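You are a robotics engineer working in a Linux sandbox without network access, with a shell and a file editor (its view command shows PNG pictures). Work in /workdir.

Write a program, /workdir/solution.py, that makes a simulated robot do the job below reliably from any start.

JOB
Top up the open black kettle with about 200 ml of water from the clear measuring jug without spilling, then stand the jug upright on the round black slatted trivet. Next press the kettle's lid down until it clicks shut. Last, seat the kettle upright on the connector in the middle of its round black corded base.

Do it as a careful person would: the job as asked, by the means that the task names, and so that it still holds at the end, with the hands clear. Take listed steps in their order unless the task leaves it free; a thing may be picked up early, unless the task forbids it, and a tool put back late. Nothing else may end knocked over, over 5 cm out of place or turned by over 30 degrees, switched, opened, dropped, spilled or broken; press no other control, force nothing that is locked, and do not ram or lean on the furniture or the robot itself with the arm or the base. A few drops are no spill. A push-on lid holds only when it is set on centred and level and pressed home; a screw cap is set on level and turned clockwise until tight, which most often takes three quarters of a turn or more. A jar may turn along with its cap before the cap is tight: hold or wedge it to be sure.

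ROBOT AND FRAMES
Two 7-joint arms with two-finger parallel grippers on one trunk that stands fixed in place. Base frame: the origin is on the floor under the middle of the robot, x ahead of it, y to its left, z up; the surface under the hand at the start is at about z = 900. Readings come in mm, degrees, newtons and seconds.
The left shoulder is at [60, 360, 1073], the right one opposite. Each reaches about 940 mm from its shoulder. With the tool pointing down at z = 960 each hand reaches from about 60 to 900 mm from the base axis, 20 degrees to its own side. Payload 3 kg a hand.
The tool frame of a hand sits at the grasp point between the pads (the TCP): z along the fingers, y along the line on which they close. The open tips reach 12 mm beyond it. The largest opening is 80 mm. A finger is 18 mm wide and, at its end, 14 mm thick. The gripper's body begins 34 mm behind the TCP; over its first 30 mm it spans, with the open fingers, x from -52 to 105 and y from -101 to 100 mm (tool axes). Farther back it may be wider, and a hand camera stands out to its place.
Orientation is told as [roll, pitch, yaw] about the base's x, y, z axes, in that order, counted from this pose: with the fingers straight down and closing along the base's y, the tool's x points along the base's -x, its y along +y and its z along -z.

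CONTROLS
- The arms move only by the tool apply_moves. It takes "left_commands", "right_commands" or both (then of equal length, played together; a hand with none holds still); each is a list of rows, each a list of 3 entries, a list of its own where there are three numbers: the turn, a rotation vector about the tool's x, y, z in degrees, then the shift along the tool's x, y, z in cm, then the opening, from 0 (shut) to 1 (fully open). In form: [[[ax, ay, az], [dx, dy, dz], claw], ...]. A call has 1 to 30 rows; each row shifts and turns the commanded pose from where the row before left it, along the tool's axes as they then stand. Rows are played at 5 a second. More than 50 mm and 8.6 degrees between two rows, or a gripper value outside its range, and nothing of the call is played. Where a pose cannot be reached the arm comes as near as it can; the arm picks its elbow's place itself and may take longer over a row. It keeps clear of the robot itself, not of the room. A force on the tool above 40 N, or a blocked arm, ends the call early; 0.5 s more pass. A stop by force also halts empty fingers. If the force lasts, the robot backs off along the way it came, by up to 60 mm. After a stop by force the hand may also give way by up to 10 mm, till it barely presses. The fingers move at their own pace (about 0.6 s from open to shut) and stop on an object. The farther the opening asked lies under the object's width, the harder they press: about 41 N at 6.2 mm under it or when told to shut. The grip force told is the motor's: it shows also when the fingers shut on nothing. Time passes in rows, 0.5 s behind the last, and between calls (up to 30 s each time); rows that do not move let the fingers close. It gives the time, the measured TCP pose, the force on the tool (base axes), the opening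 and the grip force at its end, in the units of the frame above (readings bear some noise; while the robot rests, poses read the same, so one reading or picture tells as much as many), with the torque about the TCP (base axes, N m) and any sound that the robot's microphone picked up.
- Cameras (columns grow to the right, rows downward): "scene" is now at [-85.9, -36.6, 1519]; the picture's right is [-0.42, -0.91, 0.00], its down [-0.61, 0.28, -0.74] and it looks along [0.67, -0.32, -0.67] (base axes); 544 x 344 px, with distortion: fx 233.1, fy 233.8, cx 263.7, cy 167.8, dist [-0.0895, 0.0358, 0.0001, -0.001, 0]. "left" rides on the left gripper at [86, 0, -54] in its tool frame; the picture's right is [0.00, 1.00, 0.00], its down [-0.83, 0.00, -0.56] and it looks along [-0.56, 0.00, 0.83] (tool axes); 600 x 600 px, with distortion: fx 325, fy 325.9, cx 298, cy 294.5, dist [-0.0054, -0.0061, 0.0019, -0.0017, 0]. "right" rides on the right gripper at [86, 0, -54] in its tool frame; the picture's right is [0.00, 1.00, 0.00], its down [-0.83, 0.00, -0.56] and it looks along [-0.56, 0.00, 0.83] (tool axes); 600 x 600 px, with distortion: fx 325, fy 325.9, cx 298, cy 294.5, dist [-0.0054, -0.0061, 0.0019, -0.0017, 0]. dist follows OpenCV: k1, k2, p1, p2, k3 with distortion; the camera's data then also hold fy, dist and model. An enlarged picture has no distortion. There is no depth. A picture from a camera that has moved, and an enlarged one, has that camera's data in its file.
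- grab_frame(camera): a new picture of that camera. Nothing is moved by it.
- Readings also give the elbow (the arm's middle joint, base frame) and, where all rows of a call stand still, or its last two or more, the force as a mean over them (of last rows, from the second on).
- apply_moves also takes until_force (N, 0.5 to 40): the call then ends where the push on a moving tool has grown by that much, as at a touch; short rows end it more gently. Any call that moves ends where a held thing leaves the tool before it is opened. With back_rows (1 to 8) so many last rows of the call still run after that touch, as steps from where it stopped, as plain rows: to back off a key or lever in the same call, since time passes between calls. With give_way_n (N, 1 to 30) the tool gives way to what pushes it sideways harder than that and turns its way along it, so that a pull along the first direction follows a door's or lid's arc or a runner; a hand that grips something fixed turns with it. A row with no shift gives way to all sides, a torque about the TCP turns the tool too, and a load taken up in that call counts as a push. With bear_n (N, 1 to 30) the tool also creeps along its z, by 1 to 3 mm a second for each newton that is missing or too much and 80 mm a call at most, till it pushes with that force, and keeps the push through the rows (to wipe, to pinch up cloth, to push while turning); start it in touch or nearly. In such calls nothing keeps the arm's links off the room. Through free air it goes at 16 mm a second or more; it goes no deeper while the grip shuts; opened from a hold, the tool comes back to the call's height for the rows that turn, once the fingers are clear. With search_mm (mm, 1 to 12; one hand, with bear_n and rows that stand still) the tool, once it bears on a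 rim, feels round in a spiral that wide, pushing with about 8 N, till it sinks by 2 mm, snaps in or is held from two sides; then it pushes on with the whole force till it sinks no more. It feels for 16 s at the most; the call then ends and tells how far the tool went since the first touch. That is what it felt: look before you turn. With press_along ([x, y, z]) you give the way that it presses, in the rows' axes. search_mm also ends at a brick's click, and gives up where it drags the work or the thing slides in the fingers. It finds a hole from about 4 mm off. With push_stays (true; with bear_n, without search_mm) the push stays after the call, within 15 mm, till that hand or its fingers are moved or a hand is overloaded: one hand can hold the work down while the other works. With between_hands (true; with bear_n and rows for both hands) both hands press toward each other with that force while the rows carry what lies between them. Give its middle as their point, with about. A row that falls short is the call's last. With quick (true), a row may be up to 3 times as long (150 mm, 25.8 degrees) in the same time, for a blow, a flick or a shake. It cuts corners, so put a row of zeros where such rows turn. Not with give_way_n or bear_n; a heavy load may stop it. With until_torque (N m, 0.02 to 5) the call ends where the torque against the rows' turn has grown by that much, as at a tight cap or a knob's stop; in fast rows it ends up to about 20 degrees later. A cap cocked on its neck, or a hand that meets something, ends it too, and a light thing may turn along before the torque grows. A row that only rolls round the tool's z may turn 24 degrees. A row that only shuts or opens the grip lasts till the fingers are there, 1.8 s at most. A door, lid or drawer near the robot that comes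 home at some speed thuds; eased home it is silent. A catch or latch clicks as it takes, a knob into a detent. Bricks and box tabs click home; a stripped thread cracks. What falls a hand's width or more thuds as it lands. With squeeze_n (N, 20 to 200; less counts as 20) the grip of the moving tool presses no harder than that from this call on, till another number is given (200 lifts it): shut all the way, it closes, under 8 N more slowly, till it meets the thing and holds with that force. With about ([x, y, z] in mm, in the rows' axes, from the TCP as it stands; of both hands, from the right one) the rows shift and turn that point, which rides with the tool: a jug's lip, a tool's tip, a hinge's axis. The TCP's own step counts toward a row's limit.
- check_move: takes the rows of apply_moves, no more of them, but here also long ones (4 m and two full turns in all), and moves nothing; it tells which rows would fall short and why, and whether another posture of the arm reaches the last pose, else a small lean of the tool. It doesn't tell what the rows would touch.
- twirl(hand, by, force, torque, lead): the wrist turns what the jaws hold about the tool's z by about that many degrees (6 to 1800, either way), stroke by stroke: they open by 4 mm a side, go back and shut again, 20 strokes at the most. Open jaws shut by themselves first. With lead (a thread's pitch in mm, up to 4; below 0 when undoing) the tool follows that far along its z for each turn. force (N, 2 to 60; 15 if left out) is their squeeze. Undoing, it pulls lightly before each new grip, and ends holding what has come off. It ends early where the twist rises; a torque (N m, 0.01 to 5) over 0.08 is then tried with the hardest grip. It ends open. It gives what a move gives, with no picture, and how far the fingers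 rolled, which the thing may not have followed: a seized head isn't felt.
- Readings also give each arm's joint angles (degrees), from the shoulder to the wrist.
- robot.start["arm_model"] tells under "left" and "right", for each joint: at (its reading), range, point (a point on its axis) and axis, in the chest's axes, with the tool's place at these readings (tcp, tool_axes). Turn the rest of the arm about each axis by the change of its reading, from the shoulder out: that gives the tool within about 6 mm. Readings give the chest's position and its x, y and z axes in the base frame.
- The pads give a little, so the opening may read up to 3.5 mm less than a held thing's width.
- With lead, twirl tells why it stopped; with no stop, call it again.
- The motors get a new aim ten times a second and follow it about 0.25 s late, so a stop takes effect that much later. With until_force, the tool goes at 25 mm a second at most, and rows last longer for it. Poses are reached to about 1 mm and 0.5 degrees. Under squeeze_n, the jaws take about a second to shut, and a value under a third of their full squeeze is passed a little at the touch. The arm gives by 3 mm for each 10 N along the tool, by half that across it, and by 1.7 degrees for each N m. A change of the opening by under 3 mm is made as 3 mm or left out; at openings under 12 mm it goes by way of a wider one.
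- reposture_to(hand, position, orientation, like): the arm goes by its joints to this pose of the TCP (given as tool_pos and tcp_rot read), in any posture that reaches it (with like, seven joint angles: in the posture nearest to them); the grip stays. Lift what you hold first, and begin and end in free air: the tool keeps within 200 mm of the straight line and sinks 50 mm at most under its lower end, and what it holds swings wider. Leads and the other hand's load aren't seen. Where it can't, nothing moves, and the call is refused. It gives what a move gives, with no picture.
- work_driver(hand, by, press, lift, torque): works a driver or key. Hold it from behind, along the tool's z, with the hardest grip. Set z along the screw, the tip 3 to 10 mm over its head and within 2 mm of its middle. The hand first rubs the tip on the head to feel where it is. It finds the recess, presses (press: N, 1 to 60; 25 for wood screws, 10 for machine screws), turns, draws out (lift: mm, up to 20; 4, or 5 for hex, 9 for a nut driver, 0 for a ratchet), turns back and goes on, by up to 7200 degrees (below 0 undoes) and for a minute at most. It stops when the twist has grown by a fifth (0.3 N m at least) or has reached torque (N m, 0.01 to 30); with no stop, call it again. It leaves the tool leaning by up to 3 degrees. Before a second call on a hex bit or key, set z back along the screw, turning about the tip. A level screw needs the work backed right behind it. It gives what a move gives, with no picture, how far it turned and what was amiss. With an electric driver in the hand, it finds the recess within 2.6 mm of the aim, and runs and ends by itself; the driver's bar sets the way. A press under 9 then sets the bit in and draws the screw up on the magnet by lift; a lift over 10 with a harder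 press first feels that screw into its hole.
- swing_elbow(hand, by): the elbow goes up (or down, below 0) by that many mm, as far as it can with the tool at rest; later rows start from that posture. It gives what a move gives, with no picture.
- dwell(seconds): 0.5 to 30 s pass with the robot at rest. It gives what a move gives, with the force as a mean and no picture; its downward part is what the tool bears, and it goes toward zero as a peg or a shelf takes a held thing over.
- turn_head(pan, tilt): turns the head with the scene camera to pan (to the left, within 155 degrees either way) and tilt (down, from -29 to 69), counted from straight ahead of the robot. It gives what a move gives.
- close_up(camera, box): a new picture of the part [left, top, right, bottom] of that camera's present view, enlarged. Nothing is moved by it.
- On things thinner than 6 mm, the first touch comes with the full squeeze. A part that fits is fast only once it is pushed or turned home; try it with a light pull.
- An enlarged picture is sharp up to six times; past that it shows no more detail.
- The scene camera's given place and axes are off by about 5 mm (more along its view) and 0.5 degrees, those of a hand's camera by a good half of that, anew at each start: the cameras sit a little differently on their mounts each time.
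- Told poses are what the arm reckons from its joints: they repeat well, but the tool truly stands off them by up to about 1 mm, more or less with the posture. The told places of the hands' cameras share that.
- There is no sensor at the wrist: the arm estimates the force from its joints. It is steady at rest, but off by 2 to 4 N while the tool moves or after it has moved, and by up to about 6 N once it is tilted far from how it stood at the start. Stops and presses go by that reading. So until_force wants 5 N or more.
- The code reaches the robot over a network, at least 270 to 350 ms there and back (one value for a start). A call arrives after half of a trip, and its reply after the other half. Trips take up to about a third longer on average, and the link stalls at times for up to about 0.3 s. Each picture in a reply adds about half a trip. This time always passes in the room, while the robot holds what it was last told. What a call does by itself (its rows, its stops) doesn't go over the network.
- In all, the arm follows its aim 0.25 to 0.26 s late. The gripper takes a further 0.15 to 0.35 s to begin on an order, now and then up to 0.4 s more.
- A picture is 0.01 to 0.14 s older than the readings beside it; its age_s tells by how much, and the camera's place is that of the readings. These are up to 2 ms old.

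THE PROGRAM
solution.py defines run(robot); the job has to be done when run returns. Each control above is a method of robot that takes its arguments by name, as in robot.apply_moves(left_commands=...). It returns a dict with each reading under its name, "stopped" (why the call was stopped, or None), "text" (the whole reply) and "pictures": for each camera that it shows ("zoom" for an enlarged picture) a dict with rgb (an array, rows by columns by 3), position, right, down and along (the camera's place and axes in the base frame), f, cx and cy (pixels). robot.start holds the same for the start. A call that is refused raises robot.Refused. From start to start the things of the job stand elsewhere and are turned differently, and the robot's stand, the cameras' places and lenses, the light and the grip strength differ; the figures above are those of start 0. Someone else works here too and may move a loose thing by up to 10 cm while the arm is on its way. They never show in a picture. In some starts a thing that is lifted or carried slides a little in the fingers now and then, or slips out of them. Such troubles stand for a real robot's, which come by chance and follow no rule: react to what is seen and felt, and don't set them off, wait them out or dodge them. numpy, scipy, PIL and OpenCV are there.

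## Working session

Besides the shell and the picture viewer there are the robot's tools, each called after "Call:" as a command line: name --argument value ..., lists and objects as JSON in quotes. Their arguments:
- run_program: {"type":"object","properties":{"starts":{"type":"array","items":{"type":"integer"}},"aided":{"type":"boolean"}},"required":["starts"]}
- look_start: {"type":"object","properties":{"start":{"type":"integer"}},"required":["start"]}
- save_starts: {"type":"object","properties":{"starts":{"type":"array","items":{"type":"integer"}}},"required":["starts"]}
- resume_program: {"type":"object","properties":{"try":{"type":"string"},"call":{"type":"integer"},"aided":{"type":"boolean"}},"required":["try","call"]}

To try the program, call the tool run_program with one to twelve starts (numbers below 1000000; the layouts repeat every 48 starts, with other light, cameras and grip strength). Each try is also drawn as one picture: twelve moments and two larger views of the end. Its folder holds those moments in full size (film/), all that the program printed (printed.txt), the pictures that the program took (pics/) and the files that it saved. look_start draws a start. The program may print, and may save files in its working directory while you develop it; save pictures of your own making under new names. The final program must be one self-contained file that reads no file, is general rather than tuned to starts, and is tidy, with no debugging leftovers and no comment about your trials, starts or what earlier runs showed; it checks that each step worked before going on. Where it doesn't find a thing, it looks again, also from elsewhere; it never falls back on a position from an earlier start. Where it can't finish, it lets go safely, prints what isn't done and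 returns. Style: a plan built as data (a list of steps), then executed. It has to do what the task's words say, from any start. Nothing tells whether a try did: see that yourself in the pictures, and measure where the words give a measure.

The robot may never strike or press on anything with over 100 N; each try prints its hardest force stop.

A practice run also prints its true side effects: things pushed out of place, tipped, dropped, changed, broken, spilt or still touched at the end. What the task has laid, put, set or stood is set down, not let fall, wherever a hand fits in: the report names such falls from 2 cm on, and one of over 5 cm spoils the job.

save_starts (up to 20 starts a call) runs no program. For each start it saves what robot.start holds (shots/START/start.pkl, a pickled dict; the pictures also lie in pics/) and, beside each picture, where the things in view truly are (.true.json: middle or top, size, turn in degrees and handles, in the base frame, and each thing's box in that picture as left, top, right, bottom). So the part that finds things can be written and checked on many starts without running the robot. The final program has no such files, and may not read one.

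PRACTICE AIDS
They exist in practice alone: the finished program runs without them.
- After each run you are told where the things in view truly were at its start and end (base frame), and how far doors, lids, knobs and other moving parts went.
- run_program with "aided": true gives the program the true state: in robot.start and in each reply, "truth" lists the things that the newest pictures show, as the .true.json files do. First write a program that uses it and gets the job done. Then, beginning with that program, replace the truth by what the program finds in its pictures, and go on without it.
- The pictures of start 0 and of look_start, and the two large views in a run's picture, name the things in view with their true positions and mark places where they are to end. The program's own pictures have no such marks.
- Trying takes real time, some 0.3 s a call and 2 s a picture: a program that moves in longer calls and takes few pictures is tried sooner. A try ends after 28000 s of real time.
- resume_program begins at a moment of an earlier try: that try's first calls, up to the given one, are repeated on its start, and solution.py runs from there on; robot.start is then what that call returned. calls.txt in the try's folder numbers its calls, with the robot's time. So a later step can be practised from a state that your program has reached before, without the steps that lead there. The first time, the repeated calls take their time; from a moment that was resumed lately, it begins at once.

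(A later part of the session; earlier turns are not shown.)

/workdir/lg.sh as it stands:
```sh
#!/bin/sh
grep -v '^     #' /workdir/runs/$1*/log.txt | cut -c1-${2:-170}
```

Call:
run_program --starts '[7,11]' --aided true

```text
start 7: the program ran to its end; ended at 166 s after 68 calls; force stops 0; side effects: none; picture: runs/023_start7/film.png
truly, at the start (base frame, mm): measuring jug middle [391.0, -209.0, 972.0], turned 122.0 degrees; kettle middle [450.0, 172.0, 998.0], turned 161.0 degrees; trivet top [673.0, -143.0, 918.0], turned 13.0 degrees; kettle lid middle [430.0, 179.0, 1156.0], turned to 81.8 degrees (shut 0.0, open 82.0); kettle base top [766.0, 294.0, 917.0], turned 18.0 degrees; kettle switch middle [460.0, 271.0, 922.0], turned to 0.0 degrees (shut 0.0, open 14.0)
truly, at the end (base frame, mm): measuring jug middle [412.0, -229.0, 972.0], turned -29.0 degrees; kettle middle [450.0, 172.0, 998.0], turned 161.0 degrees; trivet top [673.0, -143.0, 918.0], turned 13.0 degrees; kettle lid middle [430.0, 179.0, 1156.0], turned to 81.8 degrees (shut 0.0, open 82.0); kettle base top [766.0, 294.0, 917.0], turned 18.0 degrees; tap spout middle [712.0, 640.0, 1172.0], turned to 0.0 degrees (shut 0.0, open 60.0); whisk middle [390.0, -650.0, 926.0], turned 0.0 degrees; slotted turner middle [433.0, -570.0, 916.0], turned 0.0 degrees; right zone key middle [574.0, -650.0, 905.0], slid to -0.0 (shut 0.0, open 2.0)
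truly, parts that move: kettle lid turns from 0 (shut) to 82 (open) degrees: 81.8 at the start, 81.8 to 81.8 on the way, 81.8 at the end; kettle switch turns from 0 (shut) to 14 (open) degrees: 0 at the start, 0 to 0 on the way, 0 at the end; top drawer unit drawer slides from 0 (shut) to 635 (open) mm: 0 at the start, 0 to 0 on the way, 0 at the end; hob power key slides from 0 (shut) to 2 (open) mm: -0 at the start, -0 to -0 on the way, -0 at the end; minus key slides from 0 (shut) to 2 (open) mm: -0 at the start, -0 to -0 on the way, -0 at the end; plus key slides from 0 (shut) to 2 (open) mm: -0 at the start, -0 to -0 on the way, -0 at the end; tap spout turns from 0 (shut) to 60 (open) degrees: 0 at the start, 0 to 0 on the way, 0 at the end; tap lever turns from 0 (shut) to 40 (open) degrees: 0 at the start, 0 to 0 on the way, 0 at the end
Trouble while trying to cal: something is in the way under the jug.
Not done: .

start 11: the program ran to its end; ended at 491 s after 219 calls; force stops 0; side effects: none; picture: runs/023_start11/film.png
truly, at the start (base frame, mm): measuring jug middle [316.0, -422.0, 972.0], turned 45.0 degrees; kettle middle [464.0, 122.0, 998.0], turned -67.0 degrees; trivet top [740.0, -243.0, 918.0], turned 74.0 degrees; kettle lid middle [473.0, 102.0, 1156.0], turned to 81.8 degrees (shut 0.0, open 82.0); kettle base top [826.0, 226.0, 917.0], turned 47.0 degrees; tap spout middle [662.0, 590.0, 1172.0], turned to 0.0 degrees (shut 0.0, open 60.0)
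truly, at the end (base frame, mm): measuring jug middle [314.0, -406.0, 972.0], turned 72.0 degrees; kettle middle [464.0, 122.0, 998.0], turned -67.0 degrees; kettle lid middle [473.0, 102.0, 1156.0], turned to 81.8 degrees (shut 0.0, open 82.0); kettle base top [826.0, 226.0, 917.0], turned 47.0 degrees; kettle switch middle [384.0, 63.0, 922.0], turned to 0.0 degrees (shut 0.0, open 14.0); top drawer unit drawer middle [540.0, -100.0, 777.0], slid to 0.0 (shut 0.0, open 635.0); tap spout middle [662.0, 590.0, 1172.0], turned to 0.0 degrees (shut 0.0, open 60.0); trivet middle [740.0, -243.0, 909.0], turned 74.0 degrees; slotted turner middle [383.0, -620.0, 916.0], turned 0.0 degrees; tap lever middle [740.0, 530.0, 972.0], turned to 0.0 degrees (shut 0.0, open 40.0)
truly, parts that move: kettle lid turns from 0 (shut) to 82 (open) degrees: 81.8 at the start, 81.8 to 81.8 on the way, 81.8 at the end; tap spout turns from 0 (shut) to 60 (open) degrees: 0 at the start, 0 to 0 on the way, 0 at the end; hob power key slides from 0 (shut) to 2 (open) mm: -0 at the start, -0 to -0 on the way, -0 at the end; minus key slides from 0 (shut) to 2 (open) mm: -0 at the start, -0 to -0 on the way, -0 at the end; plus key slides from 0 (shut) to 2 (open) mm: -0 at the start, -0 to -0 on the way, -0 at the end; left zone key slides from 0 (shut) to 2 (open) mm: -0 at the start, -0 to -0 on the way, -0 at the end; top drawer unit drawer slides from 0 (shut) to 635 (open) mm: 0 at the start, 0 to 0 on the way, 0 at the end; right zone key slides from 0 (shut) to 2 (open) mm: -0 at the start, -0 to -0 on the way, -0 at the end
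Done.
```

```bash
cd /workdir; ./lg.sh 023_start7 190 | sed -n 7,60p | grep -v "search\|posture off"; ./lg.sh 023_start11 190 | grep "REFEREE\|EXPECTED\|water\|let go\|!\|took\|stays"
```

```text
== cal t 7.0 call 6
REFEREE ['277 0.18', '277 0.14']
  arranged ['jug', 'kettle'] 2.4s ('jug', 'right', [77.0, 0.0, 129.0], [-0.6, 0.0, -0.8], 'ease 15.5 cost 3.0', [646.0, -184.0, 950.0, -124.0, 0.0])
  confirmed jug [ 398.6 -220.3  900.   122.2    0. ] true [ 399.2 -222.1  900.   122.     0. ]
  took jug 21.8 38.3 F [0.5, 0.6, -4.5]
  in_hand jug [ 397.9 -219.1  937.1  122.2    1.4] roll -0.0 0.79 moved [-0.8 -0.  -0.7 -0.   1.4  0. ] true [ 399.2 -222.1  935.   122.     1. ]
  water 269 0.38 in 217..337 ['271 0.35', '256 0.41'] free 269 0.38
  watch left kettle [ 551.  327. 1208.] 8.2s
  stays kettle True [480.2 163.6 161.1] true [479.8 161.7 900.  161.    0. ]
  advanced [ 599.7   34.  1103.7  -49.1   20. ] [ 47.  34. -36.  47.  36. 108.  74.] w 21.8
  stays kettle True [479.7 162.8 160.7] true [479.8 161.7 900.  161.    0. ]
  in_hand jug [ 601.1   32.3 1102.9  -49.1   21. ] roll -0.2 0.79 moved [-0.3 -0.  -0.4  0.   1.  -0. ] true [ 583.8   52.7 1077.   -49.    21. ]
  in_hand jug [ 603.9   27.  1104.   -49.2   43.5] roll -0.1 0.70 moved [ 0.5  0.   1.3 -0.   0.1 -0. ] true [ 570.    67.9 1054.   -50.    44. ]
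  in_hand jug [ 603.9   27.6 1105.1  -49.3   49.3] roll 0.2 0.77 moved [ 0.7  0.  -1.4  0.  -0.7  0. ] true [ 564.8   71.7 1051.   -49.    50. ]
  in_hand jug [ 607.5   22.5 1119.5  -48.9   59.6] roll -0.1 0.88 moved [-0.5 -0.   0.3 -0.   0.4 -0. ] true [ 561.8   74.7 1058.   -49.    60. ]
  in_hand jug [ 607.8   23.5 1125.3  -49.2   61.9] roll 0.1 0.88 moved [ 0.4 -0.   0.1  0.  -0.2  0. ] true [ 560.8   76.7 1062.   -49.    62. ]
  advanced [ 398.6 -220.2  940.   -29.3    0.1] [ 50.  -5. -44. 122.  17.  92.  31.] w 21.8
  in_hand jug [ 398.7 -220.3  939.4  -29.3    0.6] roll 0.1 0.89 moved [-1.  -0.  -0.4  0.   0.5  0. ] true [ 398.4 -220.5  938.   -29.     1. ]
EXPECTED 181 tilt 61.9
  water 220 0.39 in 121..241 ['220 0.39'] free 220 0.39
  in_hand jug [ 399.  -220.5  939.4  -29.3    0.8] roll 0.1 0.88 moved [-0.1  0.   0.2 -0.   0.2  0. ] true [ 398.4 -220.5  938.   -29.     1. ]
  in_hand jug [ 398.8 -220.   923.5  -29.3    0.1] roll 0.0 0.90 moved [ 0.1 -0.   0.1  0.  -0.1 -0. ] true [ 398.4 -220.5  922.   -29.     0. ]
   ! apply_moves stopped in row 8 (right hand): the force on the tool changed by as much as was asked; the commanded pose now lies on the row's line, as far along as the tool got []
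TROUBLE something is in the way under the jug call 56
  advanced [ 397.9 -220.   940.   -29.3   -0.2] [ 49.  -4. -44. 121.  18.  93.  31.] w 21.8
  in_hand jug [ 405.2 -224.1  934.5  -29.3    3.3] roll 0.0 0.88 moved [ 0.7 -0.  -0.6  0.   3.5  0. ] true [ 401.4 -223.5  930.   -29.     4. ]
  in_hand jug [ 399.9 -220.   923.7  -29.4    0.3] roll 0.1 0.86 moved [-0.5  0.   0.   0.   0.3 -0. ] true [ 399.4 -221.5  922.   -29.     1. ]
   ! apply_moves stopped in row 12 (right hand): the force on the tool changed by as much as was asked; the commanded pose now lies on the row's line, as far along as the tool got []
  let go [ 397.5 -220.3  900.5  -29.3   -0.3] F [-1.2, 0.8, -6.0] call 62
end t 165.6
REFEREE ['265 0.13', '263 0.17']
  took jug 21.9 26.5 F [-1.7, -1.2, -5.7]
  water 244 0.32 in 205..325 ['258 0.35', '240 0.30'] free 244 0.32
  stays kettle True [453.4 151.8 -67.2] true [451.7 151.  900.  -67.    0. ]
  stays kettle True [453.4 151.8 -67.2] true [451.7 151.  900.  -67.    0. ]
EXPECTED 170 tilt 62.5
  water 187 0.23 in 110..230 ['187 0.23'] free 187 0.23
   ! apply_moves stopped in row 10 (right hand): the force on the tool changed by as much as was asked; the commanded pose now lies on the row's line, as far along as the tool got []
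  let go [ 305.5 -433.   905.2   67.2   -0.9] F [-2.7, -1.2, -1.9] call 55
REFEREE ['232 0.18', '230 0.14']
  took jug 21.9 26.5 F [-0.3, -1.9, -4.9]
  water 209 0.32 in 172..292 ['222 0.34', '207 0.32'] free 209 0.32
  stays kettle True [453.5 151.9 -67.3] true [451.7 151.  900.  -67.    0. ]
  stays kettle True [453.5 152.  -67.3] true [451.7 151.  900.  -67.    0. ]
EXPECTED 131 tilt 64.8
  water 166 0.23 in 71..191 ['166 0.23'] free 166 0.23
   ! apply_moves stopped in row 11 (right hand): the force on the tool changed by as much as was asked; the commanded pose now lies on the row's line, as far along as the tool got []
  let go [ 309.7 -428.   902.4   72.3   -0.6] F [-1.3, -1.5, 0.1] call 106
REFEREE ['201 0.18', '203 0.17']
  took jug 21.9 25.9 F [-1.2, -0.4, -4.2]
  water 180 0.31 in 141..261 ['197 0.34', '176 0.29'] free 180 0.31
  stays kettle True [453.5 151.9 -67.3] true [451.7 151.  900.  -67.    0. ]
  stays kettle True [453.5 151.9 -67.3] true [451.7 151.  900.  -67.    0. ]
EXPECTED 101 tilt 66.8
  water 142 0.29 in 41..161 ['142 0.29'] free 142 0.29
   ! apply_moves stopped in row 14 (right hand): the force on the tool changed by as much as was asked; the commanded pose now lies on the row's line, as far along as the tool got []
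  let go [ 310.  -423.5  900.6   72.6   -0.7] F [-0.5, -0.8, -0.6] call 154
REFEREE ['174 0.16', '168 0.15']
  took jug 21.9 25.5 F [-1.1, -0.3, -4.2]
  water 151 0.31 in 110..230 ['161 0.34', '144 0.31'] free 151 0.31
  stays kettle True [453.5 151.9 -67.3] true [451.7 151.  900.  -67.    0. ]
  stays kettle True [453.5 152.  -67.3] true [451.7 151.  900.  -67.    0. ]
EXPECTED 68 tilt 69.3
  water 119 0.35 in 8..128 ['119 0.35'] free 119 0.35
   ! apply_moves stopped in row 11 (right hand): the force on the tool changed by as much as was asked; the commanded pose now lies on the row's line, as far along as the tool got []
  let go [ 309.7 -422.1  901.5   72.4   -0.3] F [-0.8, 0.0, -1.9] call 205
REFEREE ['144 0.17', '138 0.17']
```

```bash
cd /workdir && ls && wc -l src/*.py && cat build.sh && cat src/c_things.py
```

```text
V.py
__pycache__
bh.py
bj.py
bk.py
build.sh
bundle.py
bw.py
crop.py
dev
dv.py
ed.py
fing0.py
fing1.py
fing2.py
fitc.py
hobs.json
hobs.py
koff.py
lg.sh
mont.py
old
pics
runs
shots
shp.py
solution.py
src
start0
tab.py
taps.json
tcan.py
tdbg.py
tdbg2.py
th.py
tk.py
toff.py
tplan.py
truths.py
ts.py
tside.py
tside2.py
tstage.py
tstat.py
tv1.py
tv2.py
v
why.py
   95 src/a_geom.py
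  216 src/b_arm.py
  197 src/c_things.py
  316 src/d_vision.py
  100 src/e_robot.py
  311 src/f_job.py
  144 src/g_steps.py
   25 src/x1.py
   27 src/x2.py
   73 src/z_debug.py
 1504 total
#!/bin/sh
cd /workdir; cat src/a_geom.py src/b_arm.py src/c_things.py src/d_vision.py src/e_robot.py src/f_job.py src/g_steps.py "$@" > solution.py; python3 -m py_compile solution.py
# ---------------------------------------------------------------- the things and the ways to handle them

JUG_LIP = np.array([-71.0, 0.0, 145.0])
# The water that stays in the jug (second row) at a tilt (first row).
STAYS_IN_JUG = np.array([[44, 49, 54, 57, 59, 61, 63.8, 65, 67.3, 68.7, 71, 74, 79],
                         [560, 464, 345, 278, 236, 197, 148, 128, 94, 75, 49, 21, 0]])
KETTLE_RIM = 196.0
TRIVET_TOP = COUNTER + 18
KETTLE_SEAT = COUNTER + 16.5
# Upright cylinders (x, y, top, radius) round each thing, in its own frame.
POSTS = {
    "jug": [[0, 0, 145, 62], [-55, 0, 145, 20], [85, 0, 137, 20]],
    "kettle": [[0, 0, 200, 74], [-62, 0, 198, 20], [112, 0, 190, 28], [56, -97, 30, 18]],
    "open lid": [[58, -42, 296, 16], [58, 0, 316, 24], [58, 42, 296, 16]],
    "trivet": [[0, 0, 18, 90]],
    "base": [[0, 0, 24, 90]],
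}
# Balls (x, y, z, radius) round what is carried, in its own frame.
BALLS = {"jug": np.array([[0, 0, 45, 62], [0, 0, 105, 68], [95, 0, 45, 22]], float),
         "kettle": np.array([[0, 0, 50, 76], [0, 0, 145, 76], [120, 0, 60, 25], [56, -97, 22, 20]], float)}
WEIGHT = {"jug": 7, "kettle": 12}
REACH_IN = 60.0
HOVER = 40.0


# Blocks round what stands in the kitchen, and its free worktop, from the hob's near left corner.
KITCHEN = {
    "wall": [(498, -2000, 0), (900, 2000, 2000)],
    "hood": [(38, -900, 720), (498, 5, 2000)],
    "tap": [(20, 915, 0), (270, 1030, 350)],
    "pot": [(120, -340, 0), (440, 5, 140)],
    "bottles": [(440, 0, 0), (498, 130, 270)],
    "mug": [(390, 175, 0), (480, 262, 100)],
    "bowl": [(295, 310, 0), (460, 460, 85)],
    "carton": [(395, 440, 0), (470, 505, 210)],
    "utensils": [(-290, -360, 0), (60, -195, 35)],
}
WORKTOP = np.array([(-276, -190), (498, 738)])
# Until the hob is found: the counter with all that may stand on it, and wherever the hood may hang.
UNKNOWN_KITCHEN = [[(150, -2000, 0), (2000, 2000, 1220)], [(520, -2000, 1620), (2000, -330, 3000)]]
MAST = np.array([(-220, -110, 0), (-10, 110, 1650)])


def room_posts(things, lid_open):
    lid = {"kettle": POSTS["open lid"]} if lid_open else {}
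    return {name: balls_in(t, np.array(POSTS[name] + lid.get(name, []), float)) for name, t in things.items()}


def room_blocks(hob):
    return np.array([MAST, *(UNKNOWN_KITCHEN if hob is None else np.array(list(KITCHEN.values())) + hob)])


def pinch_grip(x, z, pitch, turned):
    """The tool across a handle, leaning away from the body, with its camera over the body or turned outward."""
    return pose([x, 0, z], about(1, pitch) @ TOOL_DOWN @ about(2, 180 * turned))


def side_grip(x, z, angle):
    """The tool level, one finger under a handle's top bar and one over it, with the camera outward."""
    along, outward = -heading(angle), heading(angle - 90 * np.sign(angle))
    return pose([x, 0, z], np.column_stack([outward, np.cross(along, outward), along]))


def swivelled(grip, angle):
    """A pinch grip after the thing has sagged between the pads."""
    return pose(grip[:3, 3], about(1, angle) @ grip[:3, :3])


POURING_GRIPS = [pinch_grip(77, 129, pitch, False) for pitch in (35, 15)]
CARRYING_GRIPS = [side_grip(88, 179, angle) for angle in (-55, 55, -70, 70)]
SLIDING_GRIPS = {
    "jug": [pinch_grip(x, 129, pitch, turned) for x, pitch in ((78, 0), (77, 35)) for turned in (False, True)],
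    "kettle": CARRYING_GRIPS[:2] + [pinch_grip(115, 168, 45, True), pinch_grip(110, 173, 25, True)],
}
LID_GRIP = pose([0, 0, 0], TOOL_DOWN)
# Where each thing is easy to work with: least x, y, yaw, and the room that it needs behind the counter's edge.
HANDY = {"jug": (380, -280, 15, 110), "kettle": (400, 50, 105, 120)}


def backed(place, grip, distance):
    """The place at which the tool has drawn back along its fingers."""
    return moved(place, -distance * (pose_at(place) @ grip)[:3, 2])


def pouring_place(kettle, yaw, tilt):
    """The tilted jug with its lip over the kettle's mouth, as low as its wall allows and away from the lid."""
    aside = kettle[:3, :3] @ [-21 * abs(math.sin(math.radians(yaw - place_of(kettle)[3]))), 0, 0]
    out = np.interp(tilt, [0, 35, 48], [70, 35, 19])
    over = np.interp(tilt, [0, 35, 48, 60, 72], [165, 85, 52, 36, 26])
    lip = kettle[:3, 3] + aside + out * heading(yaw) + (KETTLE_RIM + over) * UP
    return np.r_[lip - pose_at([0, 0, 0, yaw, tilt])[:3, :3] @ JUG_LIP, yaw, tilt]


def nearby_turns(start, goal):
    """The goal yaw, reached from the start yaw one way round or the other."""
    short = wrap(goal - start)
    return [start + short] + ([start + short - 360 * np.sign(short)] if abs(short) > 90 else [])


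def ways_to_kettle(kettle, place):
    spout = place_of(kettle)[3] + 180
    for offset in range(-90, 91, 15):
        for yaw in nearby_turns(place[3], spout + offset):
            ready = pouring_place(kettle, yaw, 20)
            for z in (ready[2], COUNTER + 280, COUNTER + 350):
                yield [np.r_[place[:2], z, place[3], 20], np.r_[ready[:2], z, ready[3:]], ready]


def ways_over(spot, place):
    """Ways up, across and down to a spot, where the jug may face anywhere."""
    for turn in range(-180, 181, 20):
        for z in (max(place[2], spot[2]), COUNTER + 200, COUNTER + 350):
            yield [np.r_[place[:2], z, place[3:]], np.r_[spot[:2], z, place[3] + turn, 0], np.r_[spot, place[3] + turn, 0]]


def ways_across(spot, place):
    """Low ways to a spot, where the kettle may face anywhere."""
    for turn in range(-240, 241, 12):
        goal = np.r_[spot, place[3] + turn, 0]
        for way, turned in ((0.5, 0.5), (0.3, 0.8), (0.7, 0.3)):
            yield [place + (goal - place) * [way, way, 1, turned, 1], goal]


def handy_place(name, hob):
    x, y, yaw, margin = HANDY[name]
    return np.array([max(x, hob[0] + WORKTOP[0, 0] + margin), y, COUNTER, yaw, 0])


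def awkwardness(name, hob, places):
    off = places - handy_place(name, hob)
    turn = np.maximum(abs(wrap(off[..., 3])) - {"jug": 50, "kettle": 12}[name], 0)
    return np.maximum(np.linalg.norm(off[..., :2], axis=-1) - 40, 0) / 12 + turn / 4


def ways_to_handy(name, hob, place):
    handy = handy_place(name, hob)
    spots = [handy[:2] + by for by in ((0, 0), (0, 70), (0, -70), (60, 0))] + [(handy[:2] + place[:2]) / 2, place[:2]]
    for spot in spots:
        for turn in range(-240, 241, 20):
            yield [np.r_[spot, place[2], place[3] + turn, 0]]


def leg(ways, grip, held=None, touching=(), loaded=True, price=lambda places: 0):
    balls = BALLS[held] if held and loaded else NO_BALLS
    return Leg(ways, grip, held, touching, balls_in(np.linalg.inv(grip), balls), price)


def taking_legs(name, grip, lift):
    return [leg(lambda p: [[backed(p, grip, -REACH_IN)]], grip, touching=[name]),
            leg(lambda p: [[moved(p, lift * UP)]], grip, name, loaded=False)]


def leaving_leg(name, grip, drop):
    return leg(lambda p: [[moved(p, -drop * UP), backed(moved(p, -drop * UP), grip, REACH_IN)]], grip, name, loaded=False)


def sliding_legs(name, hob, grip):
    return [leg(lambda p: ways_to_handy(name, hob, p), grip, name, price=lambda p: awkwardness(name, hob, p)),
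            leaving_leg(name, grip, 0)]


def placing_legs(name, spot, grip, under=()):
    ways = ways_over if name == "jug" else ways_across
    return [leg(lambda p: ways(spot + HOVER * UP, p), grip, name, under), leaving_leg(name, grip, HOVER)]


def trivet_legs(things, grip):
    return placing_legs("jug", np.r_[things["trivet"][:2, 3], TRIVET_TOP], grip, ["trivet"])


def seating_legs(things, grip):
    return placing_legs("kettle", np.r_[things["base"][:2, 3], KETTLE_SEAT], grip, ["base"])


def gauging_legs(things, grip):
    """Back over the bare counter where the jug stood, and on to the trivet."""
    return placing_legs("jug", things["jug"][:3, 3], swivelled(grip, 4))[:1] + trivet_legs(things, swivelled(grip, 7))


def pouring_legs(things, grip):
    kettle = things["kettle"]
    return [leg(lambda p: ways_to_kettle(kettle, p), grip, "jug"),
            leg(lambda p: [[pouring_place(kettle, p[3], tilt) for tilt in (35, 48, 60, 76, 48, 20)]], swivelled(grip, 4),
                "jug", loaded=False),
            *gauging_legs(things, swivelled(grip, 4))]


def lid_legs(kettle):
    """Down behind the open lid, forward over the mouth to swing it down, down on its knob, and up."""
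    def through(*points):
        return leg(lambda p: [[np.r_[point, p[3:]] for point in carry(kettle, np.array(points, float))]], LID_GRIP,
                   touching=["kettle"])

    return [through((105, 0, 306)), through((60, 0, 306), (25, 0, 300), (-12, 0, 275)),
            through((-12, 0, 226)), through((-12, 0, 310))]
```

```bash
cd /workdir && cat src/f_job.py
```

```text
# ---------------------------------------------------------------- the job

Approach = namedtuple("Approach", "name hand grip route")
REST = np.array([-40.0, -25, 0, 110, 0, 95, 0])
SURVEYS = [{"right": (340, -290, 1400), "left": (370, 150, 1430)},
           {"right": (400, -150, 1420), "left": (500, 330, 1420)},
           {"right": (330, -420, 1380), "left": (430, 40, 1440)}]
DISCS = ("trivet", "base")
ROOMY = 4


def worth(approach):
    return approach.route.ease - approach.route.cost


def slid_to(slide):
    return pose_at(slide.route.ways[2][-1])


class Job:
    """What is known of the scene, and the moves that the steps are made of."""

    def __init__(self, robot):
        self.body = Body(robot)
        self.mounts, self.things = {}, {}
        self.hob = None
        self.in_use = ["kettle", "jug", "trivet", "base"]
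        self.lid_open = True
        self.hand = self.grip = self.held = None
        self.first_fill = self.fill = None

    # Looking

    def view(self, hand):
        picture = self.body.call("grab_frame", camera=hand)["pictures"][hand]
        if hand not in self.mounts:
            self.mounts[hand] = true_mount([picture, self.body.robot.start["pictures"][hand]], self.body.width(hand))
        view = View(picture, self.mounts[hand])
        view.hide([carry(self.body.tool(hand), solid) for solid in hand_solids(self.body.width(hand))])
        view.hide_balls(self.arm(OTHER[hand]))
        return view

    def view_past_load(self, hand):
        view = self.view(hand)
        view.hide(shape_in(self.load(), self.shape(self.held)).get("solids", []))
        return view

    def shape(self, name):
        return SHAPES[name if name != "kettle" else "open kettle" if self.lid_open else "shut kettle"]

    def fits(self, name, views, anywhere=False):
        """Fits of a thing, round where it was last seen or on the whole worktop."""
        if anywhere:
            (low, high), z = WORKTOP + self.hob[:2], COUNTER
        else:
            x, y, z = self.things[name][:3, 3]
            low, high = (x - 120, y - 120), (x + 120, y + 120)
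        fits = search(self.shape(name), views, low, high, z, [0] if name in DISCS else range(0, 360, 20))
        return [fit for fit in fits if name not in DISCS or (stripes_on(fit[0], views) > 0.06) == (name == "trivet")]

    def find(self, name, views, anywhere=False):
        """Notes where a thing stands, if it is surely seen."""
        sure = [t for t, share, count in self.fits(name, views, anywhere) if share > 0.6 and count > 40]
        if sure:
            self.things[name] = sure[0]
        return bool(sure)

    def survey(self):
        """Finds the hob, as the kitchen's landmark, and the things in use from high above, from one place after another."""
        missing = list(self.in_use)
        for places in SURVEYS:
            for hand, place in places.items():
                room, now = self.room(hand, self.arm(OTHER[hand])), self.body.joints(hand)
                goals = room.postures(pose(place, about(1, 12) @ TOOL_DOWN))
                self.body.take_posture(room, *sorted(goals, key=lambda q: np.linalg.norm(q - now))[:3])
            views = [self.view(hand) for hand in places]
            if self.hob is None:
                hob, share, _ = search(SHAPES["hob"], views, (340, -600), (760, -100), COUNTER, [0])[0]
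                self.hob = hob[:3, 3] if share > 0.6 else None
            if self.hob is not None:
                missing = [name for name in missing
                           if not (name in self.things and self.find(name, views) or self.find(name, views, True))]
            if not missing:
                return
        raise Trouble("not found: " + ", ".join(missing))

    def watch(self, hand, name, clear_of=NO_BALLS, screen=NO_BALLS):
        """Takes a hand to where its camera has a good view of a thing."""
        other = self.arm(OTHER[hand])
        room = self.room(hand, np.vstack([other + [0, 0, 0, 50], clear_of]))
        height, slopes = {"jug": (100, [55, 70, 88]), "kettle": (130, [35, 55])}.get(name, (20, [25, 45, 70]))
        lookouts = room.lookouts(self.body.joints(hand), name, carry(self.things[name], ring(80, height, 8)),
                                 [330, 450, 620], slopes, screen if len(screen) else other)
        if not self.body.take_posture(self.room(hand, other), *lookouts[:10]):
            self.rest(hand)

    def look_at(self, name):
        """Finds a thing anew, from close by, or else from above."""
        hand = "left" if self.things[name][1, 3] > -50 else "right"
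        self.watch(hand, name)
        if not self.find(name, [self.view(hand)]):
            self.survey()

    def confirm(self, name, hands):
        """Makes sure that a thing still stands where it was seen. Returns the views that it went by."""
        views, was = [self.view(hand) for hand in hands], self.things[name]
        here = refine(self.shape(name), was, views, [4, 4, 0, 0, 0, 0 if name in DISCS else 1])
        t, share, _ = max([here, *self.fits(name, views)], key=merit)
        if share < 0.35 or math.dist(t[:2, 3], was[:2, 3]) > 12:
            raise Trouble(f"the {name} is not where it was")
        self.things[name] = here[0]
        return views

    def stays(self, name):
        """Whether the thing that the load is meant for shows no sign of having been moved. Notes where it is."""
        views, was = [self.view_past_load(OTHER[self.hand])], self.things[name]
        t, share, count = refine(self.shape(name), was, views, [4, 4, 0, 0, 0, 0 if name in DISCS else 2])
        if share > 0.7 and count > 60:
            self.things[name] = t
        elif share < 0.5 and count > 25 and not self.find(name, views) and share < 0.25:
            raise Trouble(f"the {name} is not where it was")
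        return apart(was, self.things[name]) < 10

    def feel_grip(self):
        """Measures how the held thing lies in the fingers. Returns the holding hand's view."""
        views = [self.view(hand) for hand in ([self.hand] if self.held == "jug" else [self.hand, OTHER[self.hand]])]
        tool = self.body.tool(self.hand)
        t, share = in_hand(self.shape(self.held), self.grip, tool, views)
        if share < 0.25 or not self.body.grips(self.hand):
            raise Trouble(f"the {self.held} is not in the hand")
        self.grip = np.linalg.inv(t) @ tool
        return views[0]

    # Planning

    def arm(self, hand):
        return swept_by(hand, self.body.joints(hand)[None])

    def room(self, hand, other_arm=NO_BALLS, things=None):
        things = things or {name: t for name, t in self.things.items() if name != self.held}
        if self.held and self.hand != hand:
            things = {**things, self.held: self.load()}
        return Room(hand, room_posts(things, self.lid_open), room_blocks(self.hob), other_arm)

    def load(self):
        return self.body.tool(self.hand) @ np.linalg.inv(self.grip)

    def approaches(self, name, hands, grips, legs_for, lift, things):
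        """Hands, grips and routes to take a thing and go on by the legs for that grip, the best first."""
        found = []
        for hand in hands:
            room = self.room(hand, things=things)
            for grip in grips:
                first = backed(place_of(things[name]), grip, REACH_IN)
                found += [Approach(name, hand, grip, route)
                          for route in routes(room, room.postures(pose_at(first) @ grip, [name]), first,
                                              taking_legs(name, grip, lift) + legs_for(grip))]
        return sorted(found, key=worth, reverse=True)

    def for_pouring(self, things):
        return self.approaches("jug", ["right"], POURING_GRIPS, lambda grip: pouring_legs(things, swivelled(grip, 12)),
                               HOVER, things)

    def for_standing(self, things):
        return self.approaches("jug", list(OTHER), SLIDING_GRIPS["jug"], lambda grip: trivet_legs(things, grip), HOVER, things)

    def for_seating(self, things):
        return self.approaches("kettle", ["left"], CARRYING_GRIPS, lambda grip: seating_legs(things, grip), HOVER, things)

    def slides(self, name):
        """A few different ways to slide a thing toward where it is handy."""
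        chosen = []
        for slide in self.approaches(name, list(OTHER), SLIDING_GRIPS[name], lambda grip: sliding_legs(name, self.hob, grip),
                                     0, self.things):
            if all(apart(slid_to(slide), slid_to(other)) > 50 for other in chosen):
                chosen.append(slide)
        return chosen[:8]

    def arrange(self, names, approaches_for):
        """Slides things about, if need be, until there is a roomy approach. Returns the approaches that there are then."""
        def ease(approaches):
            return min(approaches[0].route.ease, ROOMY + 2) if approaches else 0

        def promise(slide):
            before, after = self.things[slide.name], slid_to(slide)
            gain = awkwardness(slide.name, self.hob, place_of(before)) - awkwardness(slide.name, self.hob, place_of(after))
            return 10 * (ease(approaches_for({**self.things, slide.name: after})) - ease(now)) + gain + slide.route.ease / 2

        now = approaches_for(self.things)
        for _ in range(5):
            if ease(now) > ROOMY:
                break
            slides = [slide for name in names for slide in self.slides(name)]
            promises = [promise(slide) for slide in slides]
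            if max(promises, default=0) < 10:
                break
            self.slide(slides[np.argmax(promises)])
            now = approaches_for(self.things)
        return now

    # Moving

    def rest(self, hand):
        if not self.body.take_posture(self.room(hand, self.arm(OTHER[hand])), REST, REST + [25, 15, 0, 0, 0, 0, 0]):
            raise Trouble(f"no free way for the {hand} arm")

    def make_way(self, hand, swept):
        """Gets the other arm out of the way of this one."""
        if gap_to_balls(self.arm(OTHER[hand]), swept) < 50:
            self.rest(OTHER[hand])

    def go(self, hand, route, legs):
        """Brings an arm to the start of a route, with the other one clear of its first legs."""
        self.make_way(hand, swept_by(hand, np.vstack(route.trail[:legs + 1])))
        for in_the_way in (OTHER[hand], hand, None):
            if self.body.take_posture(self.room(hand, self.arm(OTHER[hand])), route.trail[0][0]):
                return
            if in_the_way:
                self.rest(in_the_way)
        raise Trouble(f"no free way for the {hand} arm")

    def take(self, approaches, lift):
        """Grips a thing by its handle, after a last look at it, and lifts it a little. Returns the last look."""
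        if not approaches:
            raise Trouble("it is out of reach")
        name, hand, grip, route = approaches[0]
        self.body.set_claw(hand, 0.7)
        self.go(hand, route, 2)
        if name == "kettle":
            self.watch(OTHER[hand], name, swept_by(hand, np.vstack(route.trail[:3])))
        views = self.confirm(name, [hand, OTHER[hand]] if name == "kettle" else [hand])
        place = place_of(self.things[name])
        self.hand, self.grip = hand, grip
        self.body.follow(hand, grip, [backed(place, grip, REACH_IN - 10), place], 15)
        self.body.set_claw(hand, 0.0)
        if not self.body.grips(hand):
            raise Trouble(f"the fingers missed the {name}'s handle")
        self.held = name
        self.body.follow(hand, grip, [moved(place, lift * UP)], 8)
        return views[0]

    def plan(self, legs):
        """The route with the load that suits all the legs, or at least the first two."""
        room, q = self.room(self.hand), self.body.joints(self.hand)
        slack = 12 - room.ease(q, legs[0].touching, self.held, legs[0].load)
        for count in (len(legs), 2):
            for route in routes(room, [q], place_of(self.load()), legs[:count], -4, slack):
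                return route
        raise Trouble(f"no free way with the {self.held}")

    def advance(self, legs):
        """Follows the first of the legs."""
        route = self.plan(legs)
        self.make_way(self.hand, swept_by(self.hand, np.vstack(route.trail[:3]), legs[0].load))
        self.body.follow(self.hand, self.grip, route.ways[0])

    def bring(self, legs_for, goal):
        """Brings the load to another thing, which the free hand watches, as it may be moved meanwhile."""
        for _ in range(4):
            legs = legs_for(self.things, self.grip)
            trail = self.plan(legs).trail
            self.watch(OTHER[self.hand], goal, swept_by(self.hand, np.vstack(trail[:3]), legs[0].load) + [0, 0, 0, 20],
                       swept_by(self.hand, trail[1][-1:], legs[0].load))
            if self.stays(goal):
                self.advance(legs_for(self.things, self.grip))
                if self.stays(goal):
                    return
        raise Trouble(f"the {goal} does not stay in its place")

    def set_down(self, spot):
        """Lowers the load, upright, until a spot under it bears its weight, and lets go."""
        for height in (24, 14):
            self.feel_grip()
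            place = np.r_[spot, place_of(self.load())[3], 0]
            self.body.follow(self.hand, self.grip, [moved(place, height * UP)], 8)
        self.body.shift(self.hand, -21 * UP, 1.5, until_force=WEIGHT[self.held])
        if self.load()[2, 3] > spot[2] + 6:
            self.body.shift(self.hand, 20 * UP, 5)
            raise Trouble(f"something is in the way under the {self.held}")
        self.things[self.held] = pose_at(place)
        self.let_go()

    def let_go(self):
        """Opens the fingers and draws them back."""
        hand, self.hand, self.held = self.hand, None, None
        self.body.set_claw(hand, 0.7)
        self.body.shift(hand, -REACH_IN * self.body.tool(hand)[:3, 2])

    def slide(self, approach):
        """Slides a thing over the counter, with its handle raised a little."""
        self.take([approach], 4)
        goal = approach.route.ways[2][-1]
        self.body.follow(self.hand, self.grip, [moved(goal, 4 * UP)], 15)
        self.body.shift(self.hand, -4 * UP, 3)
        self.things[self.held] = pose_at(goal)
        self.let_go()
        self.look_at(approach.name)

    def free_hands(self):
        """Puts what is held back where it was taken from."""
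        if self.held and self.body.grips(self.hand):
            spot = self.things[self.held][:3, 3]
            if self.load()[2, 3] > spot[2] + 10:
                self.advance(placing_legs(self.held, spot, self.grip, DISCS))
                self.set_down(spot)
            else:
                self.things[self.held] = pose_at(place_of(self.load()) * [1, 1, 0, 1, 0] + [0, 0, spot[2], 0, 0])
        if self.hand:
            self.let_go()
```

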